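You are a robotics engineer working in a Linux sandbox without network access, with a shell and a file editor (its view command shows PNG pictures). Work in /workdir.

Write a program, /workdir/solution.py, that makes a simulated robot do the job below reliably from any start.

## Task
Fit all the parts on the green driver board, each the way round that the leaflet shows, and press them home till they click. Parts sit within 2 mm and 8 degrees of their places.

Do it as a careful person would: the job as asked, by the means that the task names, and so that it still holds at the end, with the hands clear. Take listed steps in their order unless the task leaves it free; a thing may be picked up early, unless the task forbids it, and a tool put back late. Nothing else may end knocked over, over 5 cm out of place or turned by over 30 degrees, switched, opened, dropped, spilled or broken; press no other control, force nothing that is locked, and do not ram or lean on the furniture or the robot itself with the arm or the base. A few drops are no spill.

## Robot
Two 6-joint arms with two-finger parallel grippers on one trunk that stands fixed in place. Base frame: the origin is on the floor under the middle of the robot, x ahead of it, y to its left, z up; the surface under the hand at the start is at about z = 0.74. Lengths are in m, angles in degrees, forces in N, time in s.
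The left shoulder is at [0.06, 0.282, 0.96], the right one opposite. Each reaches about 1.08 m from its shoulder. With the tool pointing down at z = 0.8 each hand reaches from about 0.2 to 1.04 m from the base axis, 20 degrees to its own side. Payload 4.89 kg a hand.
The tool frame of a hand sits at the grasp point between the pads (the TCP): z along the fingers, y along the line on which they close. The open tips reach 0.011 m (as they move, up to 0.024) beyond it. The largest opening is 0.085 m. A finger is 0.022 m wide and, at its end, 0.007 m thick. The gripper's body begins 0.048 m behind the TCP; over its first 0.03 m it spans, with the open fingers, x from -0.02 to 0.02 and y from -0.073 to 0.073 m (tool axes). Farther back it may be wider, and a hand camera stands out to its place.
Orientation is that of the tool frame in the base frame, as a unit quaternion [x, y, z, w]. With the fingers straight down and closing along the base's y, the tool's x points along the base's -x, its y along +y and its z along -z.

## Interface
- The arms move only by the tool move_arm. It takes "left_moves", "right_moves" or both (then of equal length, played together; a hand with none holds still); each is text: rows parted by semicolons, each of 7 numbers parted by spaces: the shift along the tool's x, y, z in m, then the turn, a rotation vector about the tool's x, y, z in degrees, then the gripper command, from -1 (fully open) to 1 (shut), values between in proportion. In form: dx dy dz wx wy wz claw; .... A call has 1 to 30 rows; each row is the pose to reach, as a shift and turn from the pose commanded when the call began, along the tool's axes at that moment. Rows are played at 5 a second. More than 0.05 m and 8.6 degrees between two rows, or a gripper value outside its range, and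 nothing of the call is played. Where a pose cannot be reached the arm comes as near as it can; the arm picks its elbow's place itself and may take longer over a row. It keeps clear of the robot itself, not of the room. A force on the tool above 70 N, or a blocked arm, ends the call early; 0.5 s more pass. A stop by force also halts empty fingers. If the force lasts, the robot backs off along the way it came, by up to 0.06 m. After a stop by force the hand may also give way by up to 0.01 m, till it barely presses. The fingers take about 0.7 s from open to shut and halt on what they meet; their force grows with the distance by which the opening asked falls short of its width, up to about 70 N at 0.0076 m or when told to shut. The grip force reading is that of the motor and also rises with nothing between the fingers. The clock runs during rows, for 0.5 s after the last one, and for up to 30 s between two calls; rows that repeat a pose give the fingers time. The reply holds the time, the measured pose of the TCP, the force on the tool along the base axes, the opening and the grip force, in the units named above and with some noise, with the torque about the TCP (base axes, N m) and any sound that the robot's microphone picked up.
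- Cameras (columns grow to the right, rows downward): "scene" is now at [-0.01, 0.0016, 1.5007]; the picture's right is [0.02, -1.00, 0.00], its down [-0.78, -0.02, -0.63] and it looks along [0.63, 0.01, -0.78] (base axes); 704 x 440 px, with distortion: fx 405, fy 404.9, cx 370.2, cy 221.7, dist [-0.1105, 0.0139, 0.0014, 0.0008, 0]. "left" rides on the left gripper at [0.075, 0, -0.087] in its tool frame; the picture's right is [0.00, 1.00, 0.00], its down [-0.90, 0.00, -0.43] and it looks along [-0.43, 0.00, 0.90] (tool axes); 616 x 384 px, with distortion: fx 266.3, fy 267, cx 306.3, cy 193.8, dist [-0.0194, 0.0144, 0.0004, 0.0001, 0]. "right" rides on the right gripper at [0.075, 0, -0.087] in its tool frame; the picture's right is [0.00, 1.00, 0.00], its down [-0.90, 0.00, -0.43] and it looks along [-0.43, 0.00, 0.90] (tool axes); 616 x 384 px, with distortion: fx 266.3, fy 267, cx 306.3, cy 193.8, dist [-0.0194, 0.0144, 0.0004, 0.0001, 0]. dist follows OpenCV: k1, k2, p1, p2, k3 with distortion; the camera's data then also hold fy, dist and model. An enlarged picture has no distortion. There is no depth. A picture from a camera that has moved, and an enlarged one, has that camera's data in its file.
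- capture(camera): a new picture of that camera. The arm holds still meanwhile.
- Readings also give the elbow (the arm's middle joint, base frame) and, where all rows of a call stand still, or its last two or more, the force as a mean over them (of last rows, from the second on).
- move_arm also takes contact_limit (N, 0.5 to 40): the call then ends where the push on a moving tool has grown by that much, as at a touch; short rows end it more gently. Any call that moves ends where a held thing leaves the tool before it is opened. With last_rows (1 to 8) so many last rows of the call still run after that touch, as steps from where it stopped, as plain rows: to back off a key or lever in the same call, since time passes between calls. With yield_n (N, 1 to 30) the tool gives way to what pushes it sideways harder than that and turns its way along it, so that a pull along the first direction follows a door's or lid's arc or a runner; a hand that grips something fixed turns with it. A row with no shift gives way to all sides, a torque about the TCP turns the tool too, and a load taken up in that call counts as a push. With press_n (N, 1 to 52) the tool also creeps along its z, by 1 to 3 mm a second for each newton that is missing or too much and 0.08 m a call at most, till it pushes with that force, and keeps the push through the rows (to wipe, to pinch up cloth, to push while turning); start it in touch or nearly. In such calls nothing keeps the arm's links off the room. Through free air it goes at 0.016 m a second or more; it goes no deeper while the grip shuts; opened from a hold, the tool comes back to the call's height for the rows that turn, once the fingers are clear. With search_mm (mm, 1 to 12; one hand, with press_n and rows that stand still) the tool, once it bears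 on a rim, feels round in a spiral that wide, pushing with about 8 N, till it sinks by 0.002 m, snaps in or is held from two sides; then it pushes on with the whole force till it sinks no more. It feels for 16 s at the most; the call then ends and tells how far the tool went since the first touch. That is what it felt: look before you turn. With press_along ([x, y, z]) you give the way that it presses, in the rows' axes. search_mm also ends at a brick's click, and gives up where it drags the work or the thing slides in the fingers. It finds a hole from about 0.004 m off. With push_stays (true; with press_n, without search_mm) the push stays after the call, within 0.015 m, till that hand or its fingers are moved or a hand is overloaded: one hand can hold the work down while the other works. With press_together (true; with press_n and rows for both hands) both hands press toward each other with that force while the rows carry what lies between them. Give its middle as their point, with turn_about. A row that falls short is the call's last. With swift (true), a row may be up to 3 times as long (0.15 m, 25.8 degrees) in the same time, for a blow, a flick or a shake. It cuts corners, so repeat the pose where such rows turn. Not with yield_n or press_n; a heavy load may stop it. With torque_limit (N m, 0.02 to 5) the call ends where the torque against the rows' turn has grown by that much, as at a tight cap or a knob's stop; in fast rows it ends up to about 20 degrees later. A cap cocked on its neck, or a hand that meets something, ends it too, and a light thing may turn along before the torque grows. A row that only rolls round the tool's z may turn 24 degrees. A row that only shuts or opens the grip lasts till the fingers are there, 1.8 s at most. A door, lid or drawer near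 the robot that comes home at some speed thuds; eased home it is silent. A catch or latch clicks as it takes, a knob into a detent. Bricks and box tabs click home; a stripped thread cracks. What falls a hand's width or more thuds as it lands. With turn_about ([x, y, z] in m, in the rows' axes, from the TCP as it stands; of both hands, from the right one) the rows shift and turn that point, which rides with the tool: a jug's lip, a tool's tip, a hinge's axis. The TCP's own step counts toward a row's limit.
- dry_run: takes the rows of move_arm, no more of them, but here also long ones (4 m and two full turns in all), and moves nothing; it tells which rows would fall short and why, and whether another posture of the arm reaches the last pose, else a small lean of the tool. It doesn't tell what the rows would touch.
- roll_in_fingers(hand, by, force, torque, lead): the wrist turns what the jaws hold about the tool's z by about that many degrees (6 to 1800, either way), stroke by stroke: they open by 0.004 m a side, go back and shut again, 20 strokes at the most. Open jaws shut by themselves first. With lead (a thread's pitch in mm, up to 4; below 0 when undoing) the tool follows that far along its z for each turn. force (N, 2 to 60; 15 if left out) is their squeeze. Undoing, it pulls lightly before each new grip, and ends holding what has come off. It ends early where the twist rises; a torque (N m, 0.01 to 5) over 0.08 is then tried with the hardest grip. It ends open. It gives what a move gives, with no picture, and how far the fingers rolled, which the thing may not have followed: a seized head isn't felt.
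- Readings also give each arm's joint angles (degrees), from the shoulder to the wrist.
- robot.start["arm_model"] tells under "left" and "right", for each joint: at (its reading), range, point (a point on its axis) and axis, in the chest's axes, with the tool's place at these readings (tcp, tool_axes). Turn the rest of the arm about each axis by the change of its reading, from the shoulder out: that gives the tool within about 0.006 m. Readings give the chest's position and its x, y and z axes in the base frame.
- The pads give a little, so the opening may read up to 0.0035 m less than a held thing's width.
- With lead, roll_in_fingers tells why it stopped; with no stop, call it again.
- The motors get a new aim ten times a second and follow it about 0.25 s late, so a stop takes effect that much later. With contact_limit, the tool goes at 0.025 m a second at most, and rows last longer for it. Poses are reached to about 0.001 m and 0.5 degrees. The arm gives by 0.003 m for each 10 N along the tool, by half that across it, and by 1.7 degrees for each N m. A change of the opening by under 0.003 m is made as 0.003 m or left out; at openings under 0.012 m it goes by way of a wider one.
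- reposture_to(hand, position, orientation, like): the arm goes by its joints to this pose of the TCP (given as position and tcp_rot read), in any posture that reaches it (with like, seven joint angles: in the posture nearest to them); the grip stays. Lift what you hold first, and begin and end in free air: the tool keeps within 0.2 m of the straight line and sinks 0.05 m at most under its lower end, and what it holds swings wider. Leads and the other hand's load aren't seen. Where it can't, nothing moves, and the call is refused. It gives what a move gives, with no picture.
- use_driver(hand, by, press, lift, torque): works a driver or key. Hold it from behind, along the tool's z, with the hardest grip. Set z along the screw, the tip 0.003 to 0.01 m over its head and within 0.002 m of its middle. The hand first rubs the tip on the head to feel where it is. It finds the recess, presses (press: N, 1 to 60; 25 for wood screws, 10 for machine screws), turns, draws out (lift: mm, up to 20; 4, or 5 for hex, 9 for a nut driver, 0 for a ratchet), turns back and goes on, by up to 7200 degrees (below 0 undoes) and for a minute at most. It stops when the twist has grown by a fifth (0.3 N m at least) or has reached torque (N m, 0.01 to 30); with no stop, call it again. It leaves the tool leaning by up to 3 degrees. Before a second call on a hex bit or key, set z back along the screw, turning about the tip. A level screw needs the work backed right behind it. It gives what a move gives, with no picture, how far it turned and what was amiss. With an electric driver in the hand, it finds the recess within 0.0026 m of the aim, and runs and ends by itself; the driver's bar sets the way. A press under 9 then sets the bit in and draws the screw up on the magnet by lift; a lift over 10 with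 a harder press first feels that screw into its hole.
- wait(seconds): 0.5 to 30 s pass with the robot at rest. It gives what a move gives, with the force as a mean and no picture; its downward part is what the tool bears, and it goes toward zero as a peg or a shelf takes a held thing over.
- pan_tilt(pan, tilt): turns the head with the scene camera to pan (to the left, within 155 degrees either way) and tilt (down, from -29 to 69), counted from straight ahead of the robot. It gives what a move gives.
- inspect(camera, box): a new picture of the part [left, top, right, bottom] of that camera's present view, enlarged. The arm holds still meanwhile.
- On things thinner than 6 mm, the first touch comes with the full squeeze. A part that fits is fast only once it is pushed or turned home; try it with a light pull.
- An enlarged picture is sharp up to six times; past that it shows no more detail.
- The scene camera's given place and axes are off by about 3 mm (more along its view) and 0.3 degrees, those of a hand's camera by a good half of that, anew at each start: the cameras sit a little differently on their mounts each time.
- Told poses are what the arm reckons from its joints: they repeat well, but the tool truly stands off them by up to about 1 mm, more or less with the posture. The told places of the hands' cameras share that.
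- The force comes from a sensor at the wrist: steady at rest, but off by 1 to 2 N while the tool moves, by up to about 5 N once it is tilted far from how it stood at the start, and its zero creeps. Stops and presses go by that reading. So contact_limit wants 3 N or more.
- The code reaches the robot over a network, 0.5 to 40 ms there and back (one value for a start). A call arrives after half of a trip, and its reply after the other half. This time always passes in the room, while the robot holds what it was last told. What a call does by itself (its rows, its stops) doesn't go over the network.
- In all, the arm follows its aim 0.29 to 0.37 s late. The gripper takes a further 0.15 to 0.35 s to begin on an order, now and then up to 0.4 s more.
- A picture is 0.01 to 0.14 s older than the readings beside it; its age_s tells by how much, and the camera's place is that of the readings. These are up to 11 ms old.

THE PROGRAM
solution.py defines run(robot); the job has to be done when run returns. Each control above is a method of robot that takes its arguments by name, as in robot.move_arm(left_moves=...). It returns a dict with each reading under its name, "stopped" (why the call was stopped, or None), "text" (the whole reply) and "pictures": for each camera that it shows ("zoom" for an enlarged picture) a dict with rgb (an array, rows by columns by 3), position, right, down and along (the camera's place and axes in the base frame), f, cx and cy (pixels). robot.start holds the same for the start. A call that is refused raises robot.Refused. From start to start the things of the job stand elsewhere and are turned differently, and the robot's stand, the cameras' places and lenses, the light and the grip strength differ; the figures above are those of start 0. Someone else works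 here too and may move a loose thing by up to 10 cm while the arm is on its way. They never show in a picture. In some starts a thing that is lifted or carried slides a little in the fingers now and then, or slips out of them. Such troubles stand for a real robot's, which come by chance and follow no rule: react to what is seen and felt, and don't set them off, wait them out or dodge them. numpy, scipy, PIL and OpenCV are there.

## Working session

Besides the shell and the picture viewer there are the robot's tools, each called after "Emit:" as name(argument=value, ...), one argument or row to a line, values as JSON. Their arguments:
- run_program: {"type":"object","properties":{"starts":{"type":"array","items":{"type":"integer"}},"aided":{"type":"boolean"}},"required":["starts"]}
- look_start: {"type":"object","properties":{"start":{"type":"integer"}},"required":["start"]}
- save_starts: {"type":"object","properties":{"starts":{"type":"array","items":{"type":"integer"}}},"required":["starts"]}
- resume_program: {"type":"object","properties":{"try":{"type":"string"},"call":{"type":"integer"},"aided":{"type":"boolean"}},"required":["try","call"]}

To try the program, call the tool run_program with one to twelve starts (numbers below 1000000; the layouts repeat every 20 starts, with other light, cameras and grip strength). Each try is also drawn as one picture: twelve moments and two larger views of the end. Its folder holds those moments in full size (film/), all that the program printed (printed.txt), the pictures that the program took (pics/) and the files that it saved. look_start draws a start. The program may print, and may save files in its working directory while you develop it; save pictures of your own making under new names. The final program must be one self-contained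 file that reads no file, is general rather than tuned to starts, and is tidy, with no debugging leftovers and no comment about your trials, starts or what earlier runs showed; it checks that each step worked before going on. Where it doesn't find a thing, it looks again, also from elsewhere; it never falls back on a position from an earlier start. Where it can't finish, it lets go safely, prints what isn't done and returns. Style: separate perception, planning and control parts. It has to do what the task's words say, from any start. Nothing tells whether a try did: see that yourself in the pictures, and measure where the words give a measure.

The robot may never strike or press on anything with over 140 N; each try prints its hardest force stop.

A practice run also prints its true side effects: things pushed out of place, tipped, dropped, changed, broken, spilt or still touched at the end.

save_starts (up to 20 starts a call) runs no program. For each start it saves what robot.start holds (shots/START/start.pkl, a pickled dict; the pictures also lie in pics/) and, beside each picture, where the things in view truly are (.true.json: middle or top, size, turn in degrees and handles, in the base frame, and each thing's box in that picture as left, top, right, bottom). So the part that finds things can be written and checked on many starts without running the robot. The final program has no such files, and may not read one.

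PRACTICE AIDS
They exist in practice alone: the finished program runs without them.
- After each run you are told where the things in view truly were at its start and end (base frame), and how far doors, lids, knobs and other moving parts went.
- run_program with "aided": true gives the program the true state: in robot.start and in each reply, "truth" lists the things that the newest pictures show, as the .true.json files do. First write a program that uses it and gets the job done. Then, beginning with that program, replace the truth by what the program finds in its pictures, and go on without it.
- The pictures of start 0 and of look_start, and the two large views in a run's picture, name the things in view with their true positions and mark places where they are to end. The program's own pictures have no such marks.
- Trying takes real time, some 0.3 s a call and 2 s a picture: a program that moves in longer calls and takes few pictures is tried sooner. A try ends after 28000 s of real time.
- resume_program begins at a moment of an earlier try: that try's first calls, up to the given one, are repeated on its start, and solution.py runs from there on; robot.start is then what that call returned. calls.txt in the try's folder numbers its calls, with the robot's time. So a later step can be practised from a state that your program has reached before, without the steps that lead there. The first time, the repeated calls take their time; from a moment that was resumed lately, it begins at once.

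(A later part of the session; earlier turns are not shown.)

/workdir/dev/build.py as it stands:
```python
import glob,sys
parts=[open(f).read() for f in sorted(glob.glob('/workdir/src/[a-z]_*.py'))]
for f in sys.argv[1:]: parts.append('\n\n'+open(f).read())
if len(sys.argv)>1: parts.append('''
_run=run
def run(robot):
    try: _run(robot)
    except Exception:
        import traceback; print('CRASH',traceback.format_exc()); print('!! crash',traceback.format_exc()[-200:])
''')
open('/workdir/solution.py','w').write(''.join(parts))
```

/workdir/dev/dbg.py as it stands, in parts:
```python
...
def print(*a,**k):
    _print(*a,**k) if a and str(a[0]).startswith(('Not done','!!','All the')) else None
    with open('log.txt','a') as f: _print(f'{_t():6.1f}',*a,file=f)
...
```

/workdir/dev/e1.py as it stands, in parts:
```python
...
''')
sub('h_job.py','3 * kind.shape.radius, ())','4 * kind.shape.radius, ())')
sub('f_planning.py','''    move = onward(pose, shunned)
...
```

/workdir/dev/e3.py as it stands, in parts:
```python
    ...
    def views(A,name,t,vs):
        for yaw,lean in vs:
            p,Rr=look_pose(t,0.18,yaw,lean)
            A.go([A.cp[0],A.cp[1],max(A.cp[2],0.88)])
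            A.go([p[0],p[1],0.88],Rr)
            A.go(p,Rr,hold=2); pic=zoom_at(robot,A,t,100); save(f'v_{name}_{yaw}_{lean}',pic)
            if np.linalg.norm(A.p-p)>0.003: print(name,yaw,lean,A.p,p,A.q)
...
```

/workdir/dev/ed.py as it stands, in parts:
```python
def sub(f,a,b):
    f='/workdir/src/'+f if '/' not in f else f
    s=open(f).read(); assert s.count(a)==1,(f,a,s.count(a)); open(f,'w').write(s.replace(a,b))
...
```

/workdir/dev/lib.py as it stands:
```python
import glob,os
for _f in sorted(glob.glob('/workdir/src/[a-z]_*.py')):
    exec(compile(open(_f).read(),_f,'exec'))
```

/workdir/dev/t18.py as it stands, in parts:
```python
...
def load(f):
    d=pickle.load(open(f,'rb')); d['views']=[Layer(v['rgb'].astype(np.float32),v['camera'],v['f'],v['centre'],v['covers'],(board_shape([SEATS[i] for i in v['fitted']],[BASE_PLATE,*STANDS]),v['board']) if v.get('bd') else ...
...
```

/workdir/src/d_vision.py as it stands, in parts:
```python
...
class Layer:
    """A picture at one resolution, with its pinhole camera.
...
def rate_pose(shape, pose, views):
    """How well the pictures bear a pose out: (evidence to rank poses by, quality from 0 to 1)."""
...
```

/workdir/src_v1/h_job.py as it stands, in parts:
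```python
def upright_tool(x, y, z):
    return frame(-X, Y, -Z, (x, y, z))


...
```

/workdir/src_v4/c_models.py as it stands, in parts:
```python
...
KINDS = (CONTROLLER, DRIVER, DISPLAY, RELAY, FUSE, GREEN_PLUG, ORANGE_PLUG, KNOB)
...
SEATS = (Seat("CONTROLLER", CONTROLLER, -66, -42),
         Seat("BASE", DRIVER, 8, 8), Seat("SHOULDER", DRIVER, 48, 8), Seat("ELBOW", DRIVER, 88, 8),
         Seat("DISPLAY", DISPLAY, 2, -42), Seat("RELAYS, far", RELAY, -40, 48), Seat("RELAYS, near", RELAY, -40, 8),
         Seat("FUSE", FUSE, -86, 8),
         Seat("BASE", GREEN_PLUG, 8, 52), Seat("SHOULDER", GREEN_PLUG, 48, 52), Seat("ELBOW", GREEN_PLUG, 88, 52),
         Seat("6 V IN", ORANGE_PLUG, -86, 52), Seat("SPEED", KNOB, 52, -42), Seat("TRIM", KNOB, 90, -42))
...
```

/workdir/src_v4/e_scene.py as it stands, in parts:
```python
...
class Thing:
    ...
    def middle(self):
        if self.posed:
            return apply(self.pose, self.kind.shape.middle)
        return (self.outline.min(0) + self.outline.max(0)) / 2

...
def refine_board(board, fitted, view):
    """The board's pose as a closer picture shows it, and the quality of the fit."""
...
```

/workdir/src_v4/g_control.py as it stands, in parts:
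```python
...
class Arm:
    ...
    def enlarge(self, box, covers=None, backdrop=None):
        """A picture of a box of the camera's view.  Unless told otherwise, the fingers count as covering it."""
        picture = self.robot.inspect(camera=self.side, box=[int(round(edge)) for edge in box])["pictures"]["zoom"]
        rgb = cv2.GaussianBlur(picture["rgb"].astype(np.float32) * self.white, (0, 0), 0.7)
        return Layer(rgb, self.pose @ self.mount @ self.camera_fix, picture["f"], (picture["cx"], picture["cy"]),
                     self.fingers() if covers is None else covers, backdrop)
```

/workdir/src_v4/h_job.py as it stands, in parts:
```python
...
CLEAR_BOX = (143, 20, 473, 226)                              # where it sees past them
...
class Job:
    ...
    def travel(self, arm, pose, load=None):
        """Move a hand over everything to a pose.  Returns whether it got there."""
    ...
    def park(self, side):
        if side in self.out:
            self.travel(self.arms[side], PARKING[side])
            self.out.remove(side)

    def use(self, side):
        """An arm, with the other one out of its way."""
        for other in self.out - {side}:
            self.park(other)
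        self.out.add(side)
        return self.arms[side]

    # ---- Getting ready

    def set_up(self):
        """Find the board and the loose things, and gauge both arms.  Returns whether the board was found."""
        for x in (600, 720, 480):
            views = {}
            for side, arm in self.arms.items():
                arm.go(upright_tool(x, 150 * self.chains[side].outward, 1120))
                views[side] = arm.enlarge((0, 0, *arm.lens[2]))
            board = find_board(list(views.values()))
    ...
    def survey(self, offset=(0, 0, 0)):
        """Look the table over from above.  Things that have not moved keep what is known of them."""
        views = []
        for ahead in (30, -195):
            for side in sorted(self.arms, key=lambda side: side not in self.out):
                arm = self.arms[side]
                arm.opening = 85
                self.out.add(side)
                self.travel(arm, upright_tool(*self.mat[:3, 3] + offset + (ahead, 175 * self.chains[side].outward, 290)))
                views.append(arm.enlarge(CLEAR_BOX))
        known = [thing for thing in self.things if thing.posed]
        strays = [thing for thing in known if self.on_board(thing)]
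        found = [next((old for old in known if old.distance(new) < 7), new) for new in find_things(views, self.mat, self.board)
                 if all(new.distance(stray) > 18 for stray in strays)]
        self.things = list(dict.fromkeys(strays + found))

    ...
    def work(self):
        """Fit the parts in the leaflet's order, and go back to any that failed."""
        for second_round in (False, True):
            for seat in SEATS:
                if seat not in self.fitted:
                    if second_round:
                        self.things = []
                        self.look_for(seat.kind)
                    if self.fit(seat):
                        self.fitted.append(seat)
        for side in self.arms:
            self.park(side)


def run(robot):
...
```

View /workdir/runs/019_start70/film.png

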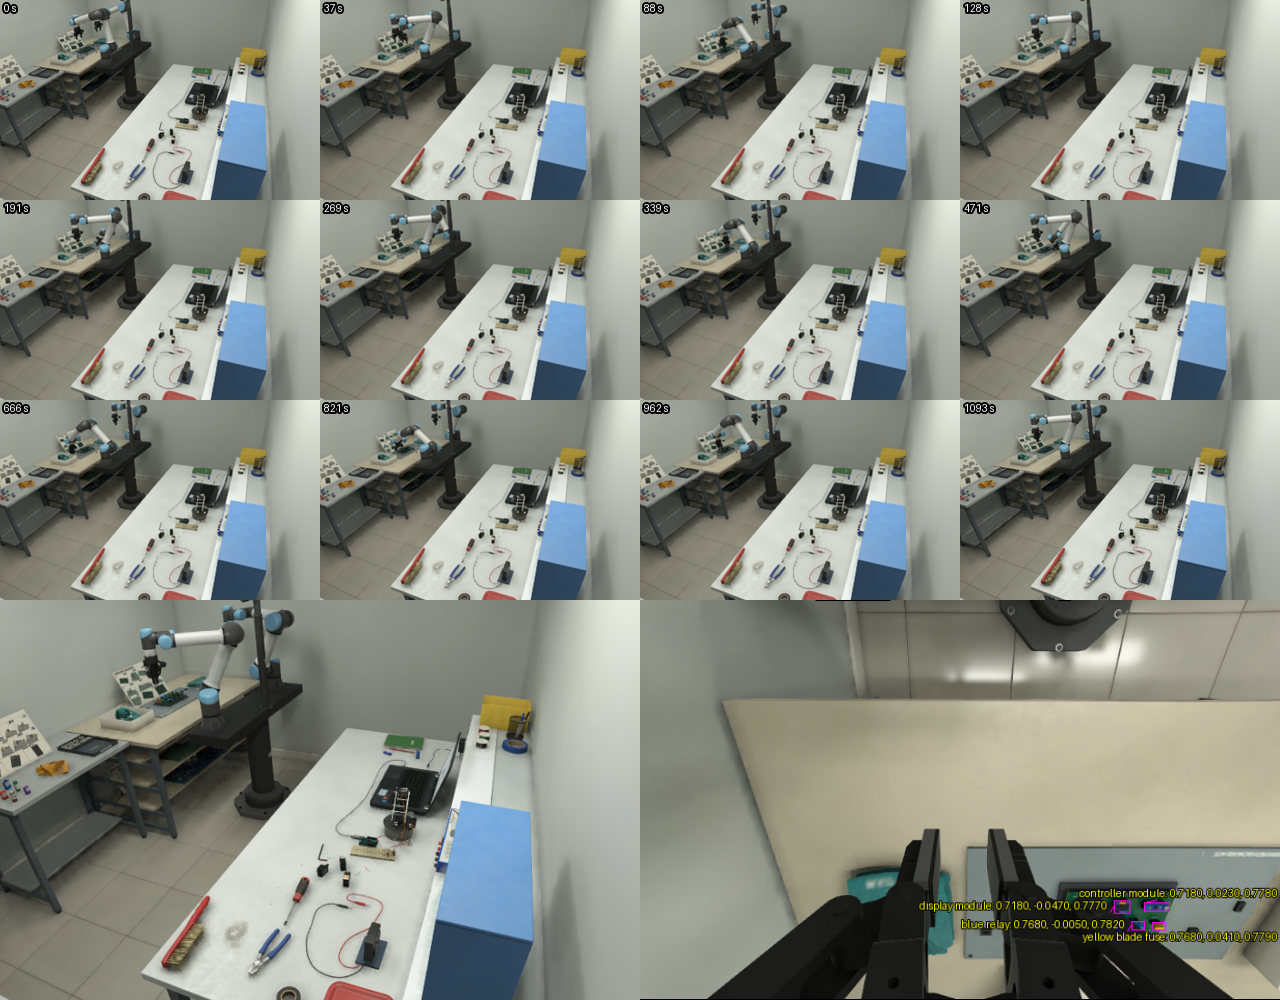

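```bash
cd /workdir && ls runs/019_start70/*.jpg | tail -14; ls runs/019_start70/pics | tail -5; grep -A14 "PLAN green plug \(BASE\|SHOULDER\) ('[a-z]*', 'seat'" runs/019_start70/log.txt | cut -c1-170; cat dev/sh.py
```

```text
runs/019_start70/d089_rec_orangeplug.jpg
runs/019_start70/d090_conf_orangeplug.jpg
runs/019_start70/d091_held_orangeplug.jpg
runs/019_start70/d092_conf_orangeplug.jpg
runs/019_start70/d093_held_orangeplug.jpg
runs/019_start70/d094_reg.jpg
runs/019_start70/d095_rec_knob.jpg
runs/019_start70/d096_conf_knob.jpg
runs/019_start70/d097_held_knob.jpg
runs/019_start70/d098_reg.jpg
runs/019_start70/d099_rec_knob.jpg
runs/019_start70/d100_conf_knob.jpg
runs/019_start70/d101_held_knob.jpg
runs/019_start70/d102_reg.jpg
613_zoom.png
618_zoom.json
618_zoom.png
619_zoom.json
619_zoom.png
 767.0 PLAN green plug BASE ('right', 'seat', 'w', 15, '', 'lean', 0.0, 0.0, 'cam', 0.0, 'up', [0.0, 0.0, 1.0], 'to', [814.0, -53.0, 772.0], 'cost', 0.67) 0.1
 775.6   confirm (([-0.28, -0.22, 0.0], [-0.0, -0.0, -0.1]), 0.77) d071
 779.0   lower [-0.72, -0.31, 0.47] [0.5, 0.7, 0.6] 
 780.2   opening 0 15.2 65.6 [0.3, 0.6, 0.9]
 788.6   in hand ([-0.12, 0.0, 0.0], [0.0, -0.0, 0.0]) 0.66 d072
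 788.6   board ([-1.58, 0.01, 0.0], [-0.0, -0.0, 0.0]) 0.76 d073
 791.1   lower [0.4, -0.03, 5.7] [0.2, 1.0, 1.1] touch
 791.9   b [0.4, 0.1, 5.7] [-2.0, 0.0, 6.0]
 792.8   b [0.5, -0.1, 4.7] [0.0, 1.0, 12.0]
 793.8   b [0.4, -0.0, 4.6] [-2.0, 1.0, 22.0]
 794.7   b [0.3, 0.1, 4.5] [-4.0, -0.0, 31.0]
 795.6   heard snap
 795.6   STOP right stopped in row 3 (right hand): the force on the tool passed its limit at 70 N (the readings are from after the stop); the commanded pose is now the me
 795.6   b [0.3, 0.2, -0.1] [2.0, 1.0, 3.0]
 796.9   opening 21.2 20.8 0.1 [0.0, 0.5, -0.1]
--
 836.0 PLAN green plug SHOULDER ('right', 'seat', 'w', 15, '', 'lean', 0.0, 0.0, 'cam', 0.0, 'up', [0.0, 0.0, 1.0], 'to', [813.0, -93.0, 772.0], 'cost', 0.87) 0.2
 844.5   confirm (([0.58, -0.49, 0.0], [0.0, -0.0, 0.1]), 0.82) d077
 847.9   lower [0.19, 0.02, 0.47] [0.3, 0.8, 0.4] 
 849.2   opening 0 15.2 65.6 [-0.2, 0.6, 0.6]
 854.9   in hand ([-0.15, 0.0, 0.0], [0.0, -0.0, -0.0]) 0.62 d078
 854.9   board ([0.2, 0.1, 0.0], [0.0, -0.0, -0.2]) 0.72 d079
 857.3   lower [0.4, 0.2, 4.6] [1.3, 1.2, 0.9] touch
 858.2   b [0.4, 0.2, 4.6] [-1.0, 1.0, 6.0]
 859.1   b [0.4, 0.3, 3.1] [-1.0, 0.0, 10.0]
 860.0   heard snap
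 860.0   b [0.3, 0.4, -0.1] [-2.0, 0.0, 16.0]
 860.9   b [0.3, 0.4, -0.1] [1.0, 1.0, 8.0]
 861.8   b [0.3, 0.4, -0.1] [2.0, 2.0, 5.0]
 862.6   b [0.3, 0.4, -0.1] [3.0, 2.0, 3.0]
 864.4   opening 21.2 20.8 0.0 [0.3, 0.8, 0.4]
import sys,glob,cv2,numpy as np
# usage: sh.py run cols width d001 d002 ...
run,cols,w=sys.argv[1],int(sys.argv[2]),int(sys.argv[3]); tiles=[]
for n in sys.argv[4:]:
    r=run
    if ':' in n: r,n=n.split(':'); r=glob.glob(f'/workdir/runs/{r}')[0]
    else: r=glob.glob(f'/workdir/runs/{run}')[0]
    for f in sorted(glob.glob(f'{r}/d{int(n):03d}*.jpg')):
        im=cv2.imread(f)
        for i in range(im.shape[1]//616):
            t=cv2.resize(im[:,616*i:616*i+616],(w,w*385//616),interpolation=cv2.INTER_AREA); cv2.putText(t,f.split('/')[-2][4:]+' '+f.split('/')[-1][:-4],(3,14),0,0.5,(0,255,255),1); tiles.append(t)
while len(tiles)%cols: tiles.append(tiles[0]*0)
cv2.imwrite('/workdir/tmp/a.png',np.vstack([np.hstack(tiles[i:i+cols]) for i in range(0,len(tiles),cols)]))
```

```bash
cd /workdir && python dev/sh.py 019_start70 2 616 85 94 98 102; ls runs/019_start70/*reg.jpg | tail -6
```

```text
runs/019_start70/d073_reg.jpg
runs/019_start70/d079_reg.jpg
runs/019_start70/d088_reg.jpg
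runs/019_start70/d094_reg.jpg
runs/019_start70/d098_reg.jpg
runs/019_start70/d102_reg.jpg
```

View /workdir/tmp/a.png

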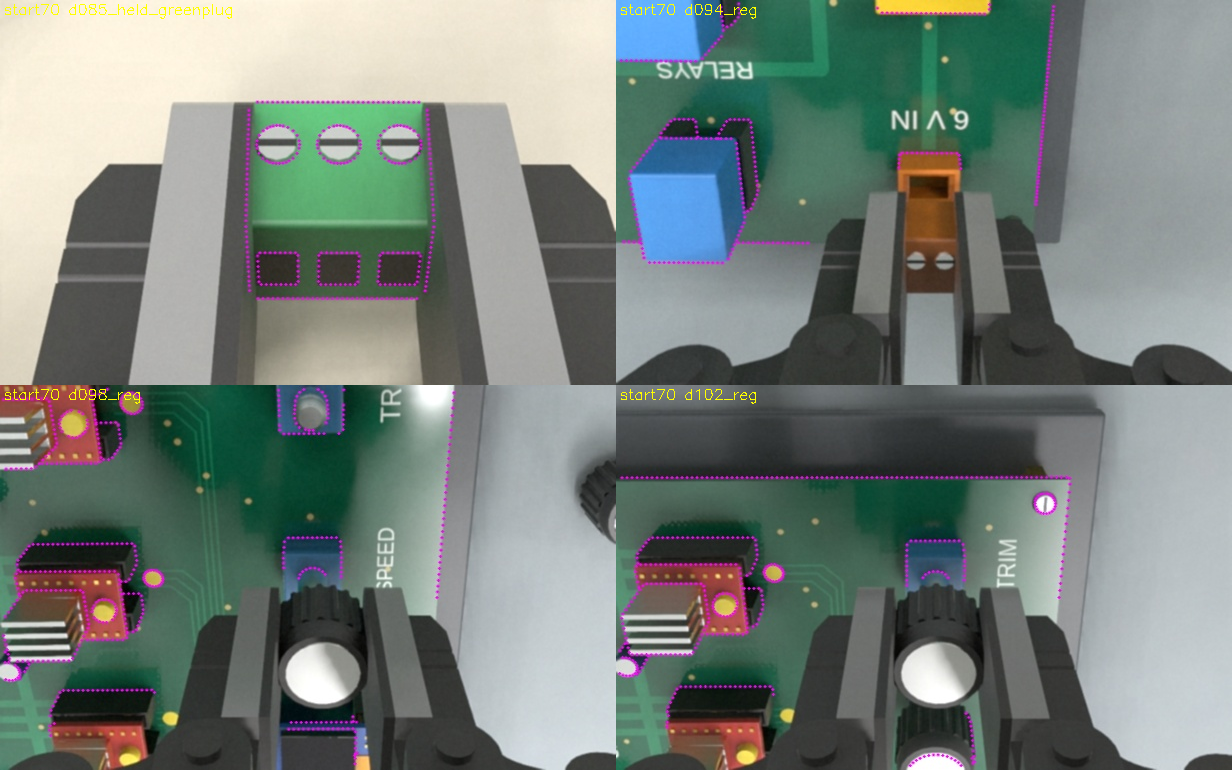

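```bash
cd /workdir/dev && cat t18.py | head -20; cat > t44.py <<'EOF'
from util import *
import glob,pickle,collections
pos=collections.defaultdict(list); neg=collections.defaultdict(list)
fs=sorted(glob.glob('/workdir/runs/01[3-9]_start*/*strays.pkl')); print(len(fs))
for f in fs:
    d=pickle.load(open(f,'rb'))['views'][0]
    v=Layer(d['rgb'].astype(np.float32),d['camera'],d['f'],d['centre'],d['covers'])
    fitted=[SEATS[i] for i in d['fitted']]
    b,q=refine_board(d['board'],fitted,v)
    for s in SEATS:
        r=rate_pose(s.kind.shape,b@s.pose,[v])
        (pos if s in fitted else neg)[s.kind.name].append(r[1])
for k in KINDS:
    print(k.name,len(pos[k.name]),np.sort(pos[k.name])[:4].round(2),np.median(pos[k.name]).round(2) if pos[k.name] else '','| empty',len(neg[k.name]),np.sort(neg[k.name])[-4:].round(2))
EOF
python t44.py; python sh.py '01[89]_start*' 2 616 '019_start78:0' >/dev/null 2>&1; ls ../runs/019_start78/*strays.jpg
```

```text
from util import *
import pickle,glob,sys,re
K={k.name:k for k in KINDS}
def load(f):
    d=pickle.load(open(f,'rb')); d['views']=[Layer(v['rgb'].astype(np.float32),v['camera'],v['f'],v['centre'],v['covers'],(board_shape([SEATS[i] for i in v['fitted']],[BASE_PLATE,*STANDS]),v['board']) if v.get('bd') else None) for v in d['views']]; return d
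def bundle(items,fixslack=(4,4,6,0.4,0.4,0.4),stages=((0.7,7,4),(0.35,5,3),(0.12,5,4)),fscale=0):
    # items: [shape,pose,views,slack]
    fix=np.eye(4); n=len(items); N=6*n+6
    scale=np.array([1]*3+[np.pi/180]*3)
    stiff=np.diag(np.hstack([1/(np.array(it[3])*scale)**2 for it in items]+[1/(np.array(fixslack)*scale)**2])); moved=np.zeros(N)
    for grain,reach,rounds in stages:
        for _ in range(rounds):
            S,O,W=[],[],[]
            for i,(shape,pose,views,_) in enumerate(items):
                c=apply(pose,shape.middle)
                for v in views:
                    l=v.at_grain(grain,c); l.camera=v.told@fix
                    e=find_edges(shape,pose,l,reach,grain<0.3)
                    if e is None: continue
                    s,o=edge_slopes(e,l,c); sc,_=edge_slopes(e,l,l.camera[:3,3])
133
controller 116 [0.66 0.71 0.72 0.73] 0.88 | empty 17 [0.   0.1  0.54 0.56]
driver 318 [0.41 0.41 0.41 0.42] 0.61 | empty 81 [0.   0.   0.02 0.11]
display 94 [0.67 0.67 0.68 0.69] 0.79 | empty 39 [0. 0. 0. 0.]
relay 141 [0.71 0.72 0.75 0.75] 0.86 | empty 125 [0.   0.   0.   0.29]
fuse 28 [0.63 0.64 0.66 0.66] 0.77 | empty 105 [0.21 0.23 0.23 0.25]
green plug 131 [0.32 0.33 0.39 0.4 ] 0.54 | empty 268 [0.5  0.5  0.51 0.51]
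orange plug 40 [0.38 0.38 0.38 0.39] 0.45 | empty 93 [0.24 0.24 0.24 0.24]
knob 40 [0.51 0.52 0.53 0.53] 0.65 | empty 226 [0.   0.   0.   0.01]
../runs/019_start78/d037_strays.jpg
../runs/019_start78/d092_strays.jpg
```

```bash
cd /workdir/dev && cat > tmp_ed.py <<'EOF'
from ed import *
sub('h_job.py','''        views = []
        for ahead in (30, -195):
            for side in sorted(self.arms, key=lambda side: side not in self.out):
                arm = self.arms[side]
                arm.opening = 85
                self.out.add(side)
                self.travel(arm, upright_tool(*self.mat[:3, 3] + offset + (ahead, 175 * self.chains[side].outward, 290)))
                views.append(arm.enlarge(CLEAR_BOX))
''','''        views = []
        for ahead in (30, -195):
            self.hover(ahead * X + offset)
            views += [arm.enlarge(CLEAR_BOX) for arm in self.arms.values()]
''')
sub('h_job.py','''    # ---- Getting ready
''','''    def hover(self, offset):
        """Bring both hands, open and side by side, high over a place that is given from the mat's middle."""
        for side in sorted(self.arms, key=lambda side: side not in self.out):
            arm = self.arms[side]
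            arm.opening = 85
            self.out.add(side)
            self.travel(arm, upright_tool(*self.mat[:3, 3] + offset + (0, 175 * self.chains[side].outward, 290)))

    # ---- Getting ready
''')
sub('h_job.py','''        for side in self.arms:
            self.park(side)

''','''        self.hover((30, 0, 40))

''')
EOF
python tmp_ed.py && python build.py dbg.py && tail -22 ../src/h_job.py
```

```text
    def work(self):
        """Fit the parts in the leaflet's order, and go back to any that failed."""
        for second_round in (False, True):
            for seat in SEATS:
                if seat not in self.fitted:
                    if second_round:
                        self.things = []
                        self.look_for(seat.kind)
                    if self.fit(seat):
                        self.fitted.append(seat)
        self.hover((30, 0, 40))


def run(robot):
    job = Job(robot)
    if not job.set_up():
        print("Not done: the driver board was not found.")
        return
    job.work()
    missing = [f"{seat.kind.name} ({seat.label})" for seat in SEATS if seat not in job.fitted]
    print("Not done: " + ", ".join(missing) + "." if missing else "All the parts are home.")
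```

Emit:
run_program(
  starts=[60,63,64,66,69,71,72,75],
)

```text
start 60: the program ran to its end; ended at 912 s after 529 calls; force stops 0; side effects: none; picture: runs/020_start60/film.png
truly, at the start (base frame, m): controller module middle [0.502, 0.258, 0.755], turned -17.0 degrees; red driver module middle [0.685, -0.128, 0.755], turned 110.0 degrees; red driver module middle [0.794, -0.024, 0.755], turned 119.0 degrees; red driver module middle [0.766, -0.179, 0.755], turned 72.0 degrees; display module middle [0.485, 0.167, 0.746], turned -105.0 degrees; blue relay middle [0.696, 0.217, 0.756], turned 76.0 degrees; blue relay middle [0.77, 0.28, 0.756], turned 128.0 degrees; yellow blade fuse middle [0.706, 0.36, 0.75], turned 103.0 degrees; green terminal plug middle [0.749, -0.125, 0.754], turned -36.0 degrees; green terminal plug middle [0.786, 0.034, 0.754], turned -151.0 degrees; green terminal plug middle [0.816, -0.215, 0.754], turned -129.0 degrees; orange terminal plug middle [0.626, 0.207, 0.753], turned 66.0 degrees; black knob middle [0.527, -0.044, 0.755], turned -117.0 degrees; black knob middle [0.418, -0.05, 0.747], turned 174.0 degrees; teal t-shirt middle [0.655, 0.529, 0.779], its own corners (two of the hem, then the upper outer ends) [[0.65, 0.448, 0.746], [0.632, 0.524, 0.745], [0.753, 0.545, 0.745], [0.582, 0.468, 0.747]], the middle of its top edge [0.708, 0.621, 0.746], 17% lying open; white basket middle [0.665, 0.52, 0.78], turned 0.0 degrees
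truly, at the end (base frame, m): controller module middle [0.618, 0.123, 0.778], turned -90.0 degrees; red driver module middle [0.668, -0.033, 0.781], turned -90.0 degrees; red driver module middle [0.668, 0.007, 0.781], turned -90.0 degrees; red driver module middle [0.668, 0.047, 0.781], turned -90.0 degrees; display module middle [0.618, 0.053, 0.776], turned -90.0 degrees; blue relay middle [0.708, 0.095, 0.782], turned 90.0 degrees; blue relay middle [0.668, 0.095, 0.782], turned 90.0 degrees; yellow blade fuse middle [0.668, 0.141, 0.779], turned -90.0 degrees; green terminal plug middle [0.712, 0.047, 0.78], turned -90.0 degrees; green terminal plug middle [0.712, -0.033, 0.78], turned -90.0 degrees; green terminal plug middle [0.712, 0.007, 0.78], turned -90.0 degrees; orange terminal plug middle [0.712, 0.141, 0.78], turned -90.0 degrees; black knob middle [0.618, -0.035, 0.784], turned -115.0 degrees; black knob middle [0.618, 0.003, 0.784], turned 172.0 degrees; green driver board middle [0.66, 0.055, 0.767], turned -90.0 degrees; grey work board middle [0.66, 0.055, 0.747], turned -90.0 degrees
All the parts are home.

start 63: the program ran to its end; ended at 1017 s after 584 calls; force stops 0; side effects: none; picture: runs/020_start63/film.png
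truly, at the start (base frame, m): controller module middle [0.521, 0.087, 0.755], turned 15.0 degrees; red driver module middle [0.79, 0.05, 0.755], turned -166.0 degrees; red driver module middle [0.776, 0.111, 0.755], turned 60.0 degrees; red driver module middle [0.769, -0.171, 0.755], turned 121.0 degrees; blue relay middle [0.744, 0.263, 0.756], turned 97.0 degrees; blue relay middle [0.791, 0.326, 0.756], turned 53.0 degrees; yellow blade fuse middle [0.717, 0.338, 0.75], turned 76.0 degrees; green terminal plug middle [0.697, 0.271, 0.754], turned 45.0 degrees; green terminal plug middle [0.689, -0.062, 0.754], turned -18.0 degrees; green terminal plug middle [0.605, -0.159, 0.754], turned -122.0 degrees; orange terminal plug middle [0.777, 0.145, 0.753], turned -145.0 degrees; black knob middle [0.522, -0.063, 0.755], turned -172.0 degrees; folded teal t-shirt middle [0.666, -0.337, 0.771], turned -89.0 degrees; folded teal t-shirt middle [0.668, -0.333, 0.75], turned -91.0 degrees; green driver board middle [0.66, 0.105, 0.767], turned -90.0 degrees; grey work board middle [0.66, 0.105, 0.747], turned -90.0 degrees
truly, at the end (base frame, m): controller module middle [0.618, 0.173, 0.778], turned -90.0 degrees; red driver module middle [0.668, 0.017, 0.781], turned -90.0 degrees; red driver module middle [0.668, 0.057, 0.781], turned -90.0 degrees; red driver module middle [0.668, 0.097, 0.781], turned -90.0 degrees; display module middle [0.618, 0.103, 0.776], turned -90.0 degrees; blue relay middle [0.708, 0.145, 0.782], turned 90.0 degrees; blue relay middle [0.668, 0.145, 0.782], turned 90.0 degrees; yellow blade fuse middle [0.668, 0.191, 0.779], turned 90.0 degrees; green terminal plug middle [0.712, 0.097, 0.779], turned -90.0 degrees; green terminal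 plug middle [0.712, 0.058, 0.78], turned -90.0 degrees; green terminal plug middle [0.712, 0.018, 0.779], turned -90.0 degrees; orange terminal plug middle [0.712, 0.191, 0.78], turned -91.0 degrees; black knob middle [0.618, 0.053, 0.784], turned -167.0 degrees; black knob middle [0.618, 0.015, 0.784], turned -7.0 degrees; green driver board middle [0.66, 0.105, 0.767], turned -90.0 degrees; grey work board middle [0.66, 0.105, 0.747], turned -90.0 degrees
All the parts are home.

start 64: the program ran to its end; ended at 1076 s after 586 calls; force stops 0; side effects: none; picture: runs/020_start64/film.png
truly, at the start (base frame, m): controller module middle [0.576, 0.179, 0.746], turned -76.0 degrees; red driver module middle [0.873, -0.064, 0.755], turned 15.0 degrees; red driver module middle [0.895, -0.12, 0.755], turned 25.0 degrees; red driver module middle [0.749, -0.287, 0.755], turned -114.0 degrees; display module middle [0.543, 0.12, 0.746], turned -15.0 degrees; blue relay middle [0.809, 0.152, 0.756], turned 136.0 degrees; blue relay middle [0.828, 0.233, 0.756], turned -118.0 degrees; yellow blade fuse middle [0.714, 0.27, 0.75], turned -80.0 degrees; green terminal plug middle [0.863, -0.199, 0.754], turned -171.0 degrees; green terminal plug middle [0.862, 0.101, 0.754], turned 151.0 degrees; green terminal plug middle [0.779, -0.22, 0.754], turned -45.0 degrees; orange terminal plug middle [0.867, 0.058, 0.753], turned -83.0 degrees; black knob middle [0.654, 0.022, 0.755], turned -71.0 degrees; black knob middle [0.648, -0.264, 0.755], turned 6.0 degrees; teal t-shirt middle [0.755, 0.479, 0.779], its own corners (two of the hem, then the upper outer ends) [[0.75, 0.398, 0.746], [0.732, 0.474, 0.745], [0.853, 0.495, 0.745], [0.682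, 0.418, 0.747]], the middle of its top edge [0.808, 0.571, 0.746], 17% lying open; green driver board middle [0.76, 0.005, 0.767], turned -90.0 degrees
truly, at the end (base frame, m): controller module middle [0.718, 0.073, 0.777], turned -90.0 degrees; red driver module middle [0.768, -0.043, 0.781], turned -90.0 degrees; red driver module middle [0.768, -0.003, 0.781], turned -90.0 degrees; red driver module middle [0.768, -0.083, 0.781], turned -90.0 degrees; display module middle [0.718, 0.003, 0.776], turned -90.0 degrees; blue relay middle [0.808, 0.045, 0.782], turned 90.0 degrees; blue relay middle [0.768, 0.045, 0.782], turned 90.0 degrees; yellow blade fuse middle [0.768, 0.091, 0.779], turned 91.0 degrees; green terminal plug middle [0.812, -0.083, 0.78], turned -90.0 degrees; green terminal plug middle [0.812, -0.043, 0.779], turned -90.0 degrees; green terminal plug middle [0.812, -0.003, 0.779], turned -90.0 degrees; orange terminal plug middle [0.812, 0.091, 0.779], turned -90.0 degrees; black knob middle [0.718, -0.047, 0.784], turned -77.0 degrees; black knob middle [0.718, -0.085, 0.784], turned 42.0 degrees; green driver board middle [0.76, 0.005, 0.767], turned -90.0 degrees; driver board leaflet middle [1.036, -0.034, 0.873], turned -91.0 degrees
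All the parts are home.

start 66: the program ran to its end; ended at 1016 s after 553 calls; force stops 2, the hardest at 70 N; side effects: none; picture: runs/020_start66/film.png
truly, at the start (base frame, m): controller module middle [0.6, 0.124, 0.755], turned 84.0 degrees; red driver module middle [0.665, -0.191, 0.755], turned 100.0 degrees; red driver module middle [0.836, -0.017, 0.755], turned -150.0 degrees; red driver module middle [0.704, -0.241, 0.755], turned -45.0 degrees; display module middle [0.471, 0.222, 0.746], turned -134.0 degrees; blue relay middle [0.802, 0.174, 0.756], turned 139.0 degrees; blue relay middle [0.815, 0.317, 0.756], turned 92.0 degrees; yellow blade fuse middle [0.727, 0.255, 0.75], turned -139.0 degrees; green terminal plug middle [0.827, 0.019, 0.754], turned -107.0 degrees; green terminal plug middle [0.844, -0.152, 0.754], turned 40.0 degrees; green terminal plug middle [0.701, -0.284, 0.754], turned 109.0 degrees; orange terminal plug middle [0.745, 0.199, 0.753], turned -15.0 degrees; black knob middle [0.561, -0.159, 0.755], turned 21.0 degrees; black knob middle [0.617, -0.267, 0.755], turned -170.0 degrees; teal t-shirt middle [0.705, 0.479, 0.779], its own corners (two of the hem, then the upper outer ends) [[0.7, 0.398, 0.746], [0.682, 0.474, 0.745], [0.803, 0.495, 0.745], [0.632, 0.418, 0.747]], the middle of its top edge [0.758, 0.571, 0.746], 17% lying open; white basket middle [0.715, 0.47, 0.78], turned 0.0 degrees
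truly, at the end (base frame, m): controller module middle [0.668, 0.073, 0.778], turned -90.0 degrees; red driver module middle [0.718, -0.083, 0.781], turned -90.0 degrees; red driver module middle [0.718, -0.003, 0.781], turned -90.0 degrees; red driver module middle [0.718, -0.043, 0.781], turned -90.0 degrees; display module middle [0.668, 0.003, 0.776], turned -90.0 degrees; blue relay middle [0.758, 0.045, 0.782], turned 90.0 degrees; blue relay middle [0.718, 0.045, 0.782], turned 90.0 degrees; yellow blade fuse middle [0.718, 0.091, 0.779], turned 90.0 degrees; green terminal plug middle [0.762, -0.043, 0.78], turned -90.0 degrees; green terminal plug middle [0.762, -0.083, 0.779], turned -90.0 degrees; green terminal plug middle [0.762, -0.003, 0.78], turned -90.0 degrees; orange terminal plug middle [0.762, 0.091, 0.78], turned -90.0 degrees; black knob middle [0.668, -0.047, 0.784], turned 14.0 degrees; black knob middle [0.668, -0.085, 0.784], turned -168.0 degrees; green driver board middle [0.71, 0.005, 0.767], turned -90.0 degrees; grey work board middle [0.71, 0.005, 0.747], turned -90.0 degrees
All the parts are home.

start 69: the program ran to its end; ended at 993 s after 577 calls; force stops 1, the hardest at 70 N; side effects: none; picture: runs/020_start69/film.png
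truly, at the start (base frame, m): controller module middle [0.626, 0.058, 0.755], turned 155.0 degrees; red driver module middle [0.789, -0.202, 0.755], turned -3.0 degrees; red driver module middle [0.882, -0.127, 0.755], turned -19.0 degrees; red driver module middle [0.888, -0.27, 0.755], turned 70.0 degrees; display module middle [0.626, 0.211, 0.754], turned -113.0 degrees; blue relay middle [0.806, 0.1, 0.756], turned 112.0 degrees; blue relay middle [0.9, 0.265, 0.756], turned 85.0 degrees; yellow blade fuse middle [0.841, 0.19, 0.75], turned -126.0 degrees; green terminal plug middle [0.721, -0.261, 0.754], turned -31.0 degrees; green terminal plug middle [0.907, -0.32, 0.754], turned 166.0 degrees; orange terminal plug middle [0.881, 0.038, 0.753], turned 179.0 degrees; black knob middle [0.647, -0.024, 0.755], turned 148.0 degrees; black knob middle [0.607, -0.292, 0.755], turned 139.0 degrees; green driver board middle [0.76, -0.045, 0.767], turned -90.0 degrees; folded teal t-shirt middle [0.765, -0.487, 0.771], turned -89.0 degrees; grey work board middle [0.76, -0.045, 0.747], turned -90.0 degrees
truly, at the end (base frame, m): controller module middle [0.718, 0.023, 0.778], turned -90.0 degrees; red driver module middle [0.768, -0.053, 0.781], turned -90.0 degrees; red driver module middle [0.768, -0.093, 0.781], turned -90.0 degrees; red driver module middle [0.768, -0.133, 0.781], turned -90.0 degrees; display module middle [0.718, -0.047, 0.777], turned -90.0 degrees; blue relay middle [0.808, -0.005, 0.782], turned 90.0 degrees; blue relay middle [0.769, -0.005, 0.782], turned 90.0 degrees; yellow blade fuse middle [0.768, 0.041, 0.779], turned 90.0 degrees; green terminal plug middle [0.812, -0.133, 0.78], turned -90.0 degrees; green terminal plug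 middle [0.812, -0.053, 0.78], turned -90.0 degrees; green terminal plug middle [0.812, -0.093, 0.779], turned -90.0 degrees; orange terminal plug middle [0.812, 0.041, 0.779], turned -90.0 degrees; black knob middle [0.718, -0.135, 0.784], turned 156.0 degrees; black knob middle [0.718, -0.097, 0.784], turned 139.0 degrees; green driver board middle [0.76, -0.045, 0.767], turned -90.0 degrees; grey work board middle [0.76, -0.045, 0.747], turned -90.0 degrees
All the parts are home.

start 71: the program ran to its end; ended at 1006 s after 603 calls; force stops 0; side effects: none; picture: runs/020_start71/film.png
truly, at the start (base frame, m): controller module middle [0.595, 0.138, 0.755], turned -116.0 degrees; red driver module middle [0.647, -0.161, 0.755], turned 147.0 degrees; red driver module middle [0.835, -0.045, 0.755], turned -111.0 degrees; red driver module middle [0.859, -0.192, 0.755], turned -95.0 degrees; display module middle [0.539, 0.168, 0.749], turned 17.0 degrees; blue relay middle [0.754, 0.231, 0.756], turned -30.0 degrees; blue relay middle [0.784, 0.325, 0.756], turned -57.0 degrees; yellow blade fuse middle [0.718, 0.316, 0.75], turned -83.0 degrees; green terminal plug middle [0.839, -0.119, 0.754], turned -57.0 degrees; green terminal plug middle [0.787, -0.096, 0.754], turned 171.0 degrees; green terminal plug middle [0.761, -0.184, 0.754], turned 33.0 degrees; orange terminal plug middle [0.804, 0.272, 0.753], turned -159.0 degrees; black knob middle [0.577, 0.051, 0.755], turned 91.0 degrees; black knob middle [0.551, -0.228, 0.755], turned 13.0 degrees; teal t-shirt middle [0.705, 0.529, 0.779], its own corners (two of the hem, then the upper outer ends) [[0.7, 0.448, 0.746], [0.682, 0.524, 0.745], [0.803, 0.545, 0.745],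 [0.632, 0.468, 0.747]], the middle of its top edge [0.758, 0.621, 0.746], 17% lying open; white basket middle [0.715, 0.52, 0.78], turned 0.0 degrees
truly, at the end (base frame, m): controller module middle [0.668, 0.123, 0.778], turned -90.0 degrees; red driver module middle [0.718, 0.007, 0.781], turned -90.0 degrees; red driver module middle [0.718, 0.047, 0.781], turned -90.0 degrees; red driver module middle [0.718, -0.033, 0.781], turned -90.0 degrees; display module middle [0.668, 0.053, 0.777], turned -90.0 degrees; blue relay middle [0.758, 0.095, 0.782], turned -90.0 degrees; blue relay middle [0.718, 0.095, 0.782], turned -90.0 degrees; yellow blade fuse middle [0.496, 0.265, 0.742], turned -90.0 degrees; green terminal plug middle [0.762, -0.033, 0.779], turned -90.0 degrees; green terminal plug middle [0.762, 0.047, 0.779], turned -90.0 degrees; green terminal plug middle [0.762, 0.007, 0.78], turned -90.0 degrees; orange terminal plug middle [0.762, 0.141, 0.779], turned -90.0 degrees; black knob middle [0.668, 0.003, 0.784], turned 83.0 degrees; black knob middle [0.668, -0.035, 0.784], turned 56.0 degrees; green driver board middle [0.71, 0.055, 0.767], turned -90.0 degrees; grey work board middle [0.71, 0.055, 0.747], turned -90.0 degrees
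Not done: fuse (FUSE).

start 72: the program ran to its end; ended at 1000 s after 564 calls; force stops 0; side effects: none; picture: runs/020_start72/film.png
truly, at the start (base frame, m): controller module middle [0.485, 0.246, 0.755], turned -71.0 degrees; red driver module middle [0.633, -0.052, 0.755], turned 4.0 degrees; red driver module middle [0.59, -0.07, 0.755], turned -7.0 degrees; red driver module middle [0.595, -0.159, 0.759], turned -90.0 degrees; blue relay middle [0.627, 0.275, 0.756], turned -94.0 degrees; blue relay middle [0.692, 0.382, 0.756], turned -153.0 degrees; yellow blade fuse middle [0.546, 0.422, 0.747], turned 94.0 degrees; green terminal plug middle [0.735, -0.078, 0.754], turned -88.0 degrees; green terminal plug middle [0.738, -0.114, 0.754], turned 127.0 degrees; green terminal plug middle [0.576, -0.117, 0.754], turned 55.0 degrees; orange terminal plug middle [0.739, 0.32, 0.753], turned -35.0 degrees; black knob middle [0.407, 0.132, 0.748], turned -83.0 degrees; black knob middle [0.484, -0.181, 0.755], turned -25.0 degrees; green driver board middle [0.61, 0.105, 0.767], turned -90.0 degrees; grey work board middle [0.61, 0.105, 0.747], turned -90.0 degrees; driver board leaflet middle [0.879, 0.172, 0.873], turned -90.0 degrees
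truly, at the end (base frame, m): controller module middle [0.568, 0.173, 0.778], turned -90.0 degrees; red driver module middle [0.618, 0.097, 0.781], turned -90.0 degrees; red driver module middle [0.618, 0.057, 0.781], turned -90.0 degrees; red driver module middle [0.618, 0.017, 0.781], turned -90.0 degrees; display module middle [0.568, 0.103, 0.777], turned -90.0 degrees; blue relay middle [0.658, 0.145, 0.782], turned -90.0 degrees; blue relay middle [0.618, 0.145, 0.782], turned 90.0 degrees; yellow blade fuse middle [0.618, 0.191, 0.779], turned 90.0 degrees; green terminal plug middle [0.662, 0.057, 0.779], turned -90.0 degrees; green terminal plug middle [0.662, 0.017, 0.78], turned -90.0 degrees; green terminal plug middle [0.662, 0.097, 0.779], turned -90.0 degrees; orange terminal plug middle [0.662, 0.191, 0.779], turned -90.0 degrees; black knob middle [0.568, 0.053, 0.784], turned -123.0 degrees; black knob middle [0.568, 0.015, 0.784], turned -24.0 degrees; driver board leaflet middle [0.879, 0.172, 0.873], turned -90.0 degrees; green driver board middle [0.61, 0.105, 0.767], turned -90.0 degrees
All the parts are home.

start 75: the program ran to its end; ended at 1280 s after 708 calls; force stops 1, the hardest at 70 N; side effects: none; picture: runs/020_start75/film.png
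truly, at the start (base frame, m): controller module middle [0.534, 0.115, 0.755], turned 33.0 degrees; red driver module middle [0.791, -0.09, 0.755], turned 102.0 degrees; red driver module middle [0.691, -0.155, 0.755], turned -1.0 degrees; red driver module middle [0.623, -0.275, 0.755], turned 57.0 degrees; display module middle [0.575, 0.319, 0.75], turned -144.0 degrees; blue relay middle [0.659, 0.217, 0.756], turned 18.0 degrees; blue relay middle [0.718, 0.244, 0.756], turned -151.0 degrees; yellow blade fuse middle [0.651, 0.322, 0.747], turned 83.0 degrees; green terminal plug middle [0.657, -0.153, 0.754], turned -164.0 degrees; green terminal plug middle [0.6, -0.162, 0.754], turned 152.0 degrees; green terminal plug middle [0.614, -0.23, 0.754], turned 16.0 degrees; orange terminal plug middle [0.783, 0.123, 0.753], turned 80.0 degrees; black knob middle [0.559, -0.198, 0.755], turned 28.0 degrees; black knob middle [0.509, -0.238, 0.755], turned 180.0 degrees; green driver board middle [0.66, 0.005, 0.767], turned -90.0 degrees; folded teal t-shirt middle [0.665, -0.437, 0.771], turned -89.0 degrees
truly, at the end (base frame, m): controller module middle [0.618, 0.073, 0.779], turned -90.0 degrees; red driver module middle [0.668, -0.043, 0.781], turned -90.0 degrees; red driver module middle [0.668, -0.003, 0.781], turned -90.0 degrees; red driver module middle [0.668, -0.083, 0.781], turned -90.0 degrees; display module middle [0.618, 0.003, 0.777], turned -90.0 degrees; blue relay middle [0.708, 0.045, 0.782], turned 90.0 degrees; blue relay middle [0.668, 0.045, 0.782], turned -90.0 degrees; yellow blade fuse middle [0.668, 0.091, 0.779], turned 89.0 degrees; green terminal plug middle [0.712, -0.003, 0.779], turned -90.0 degrees; green terminal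 plug middle [0.712, -0.043, 0.78], turned -90.0 degrees; green terminal plug middle [0.712, -0.083, 0.78], turned -90.0 degrees; orange terminal plug middle [0.712, 0.091, 0.779], turned -91.0 degrees; black knob middle [0.618, -0.085, 0.784], turned 31.0 degrees; black knob middle [0.618, -0.047, 0.784], turned -143.0 degrees; green driver board middle [0.66, 0.005, 0.767], turned -90.0 degrees; grey work board middle [0.66, 0.005, 0.747], turned -90.0 degrees
All the parts are home.
```

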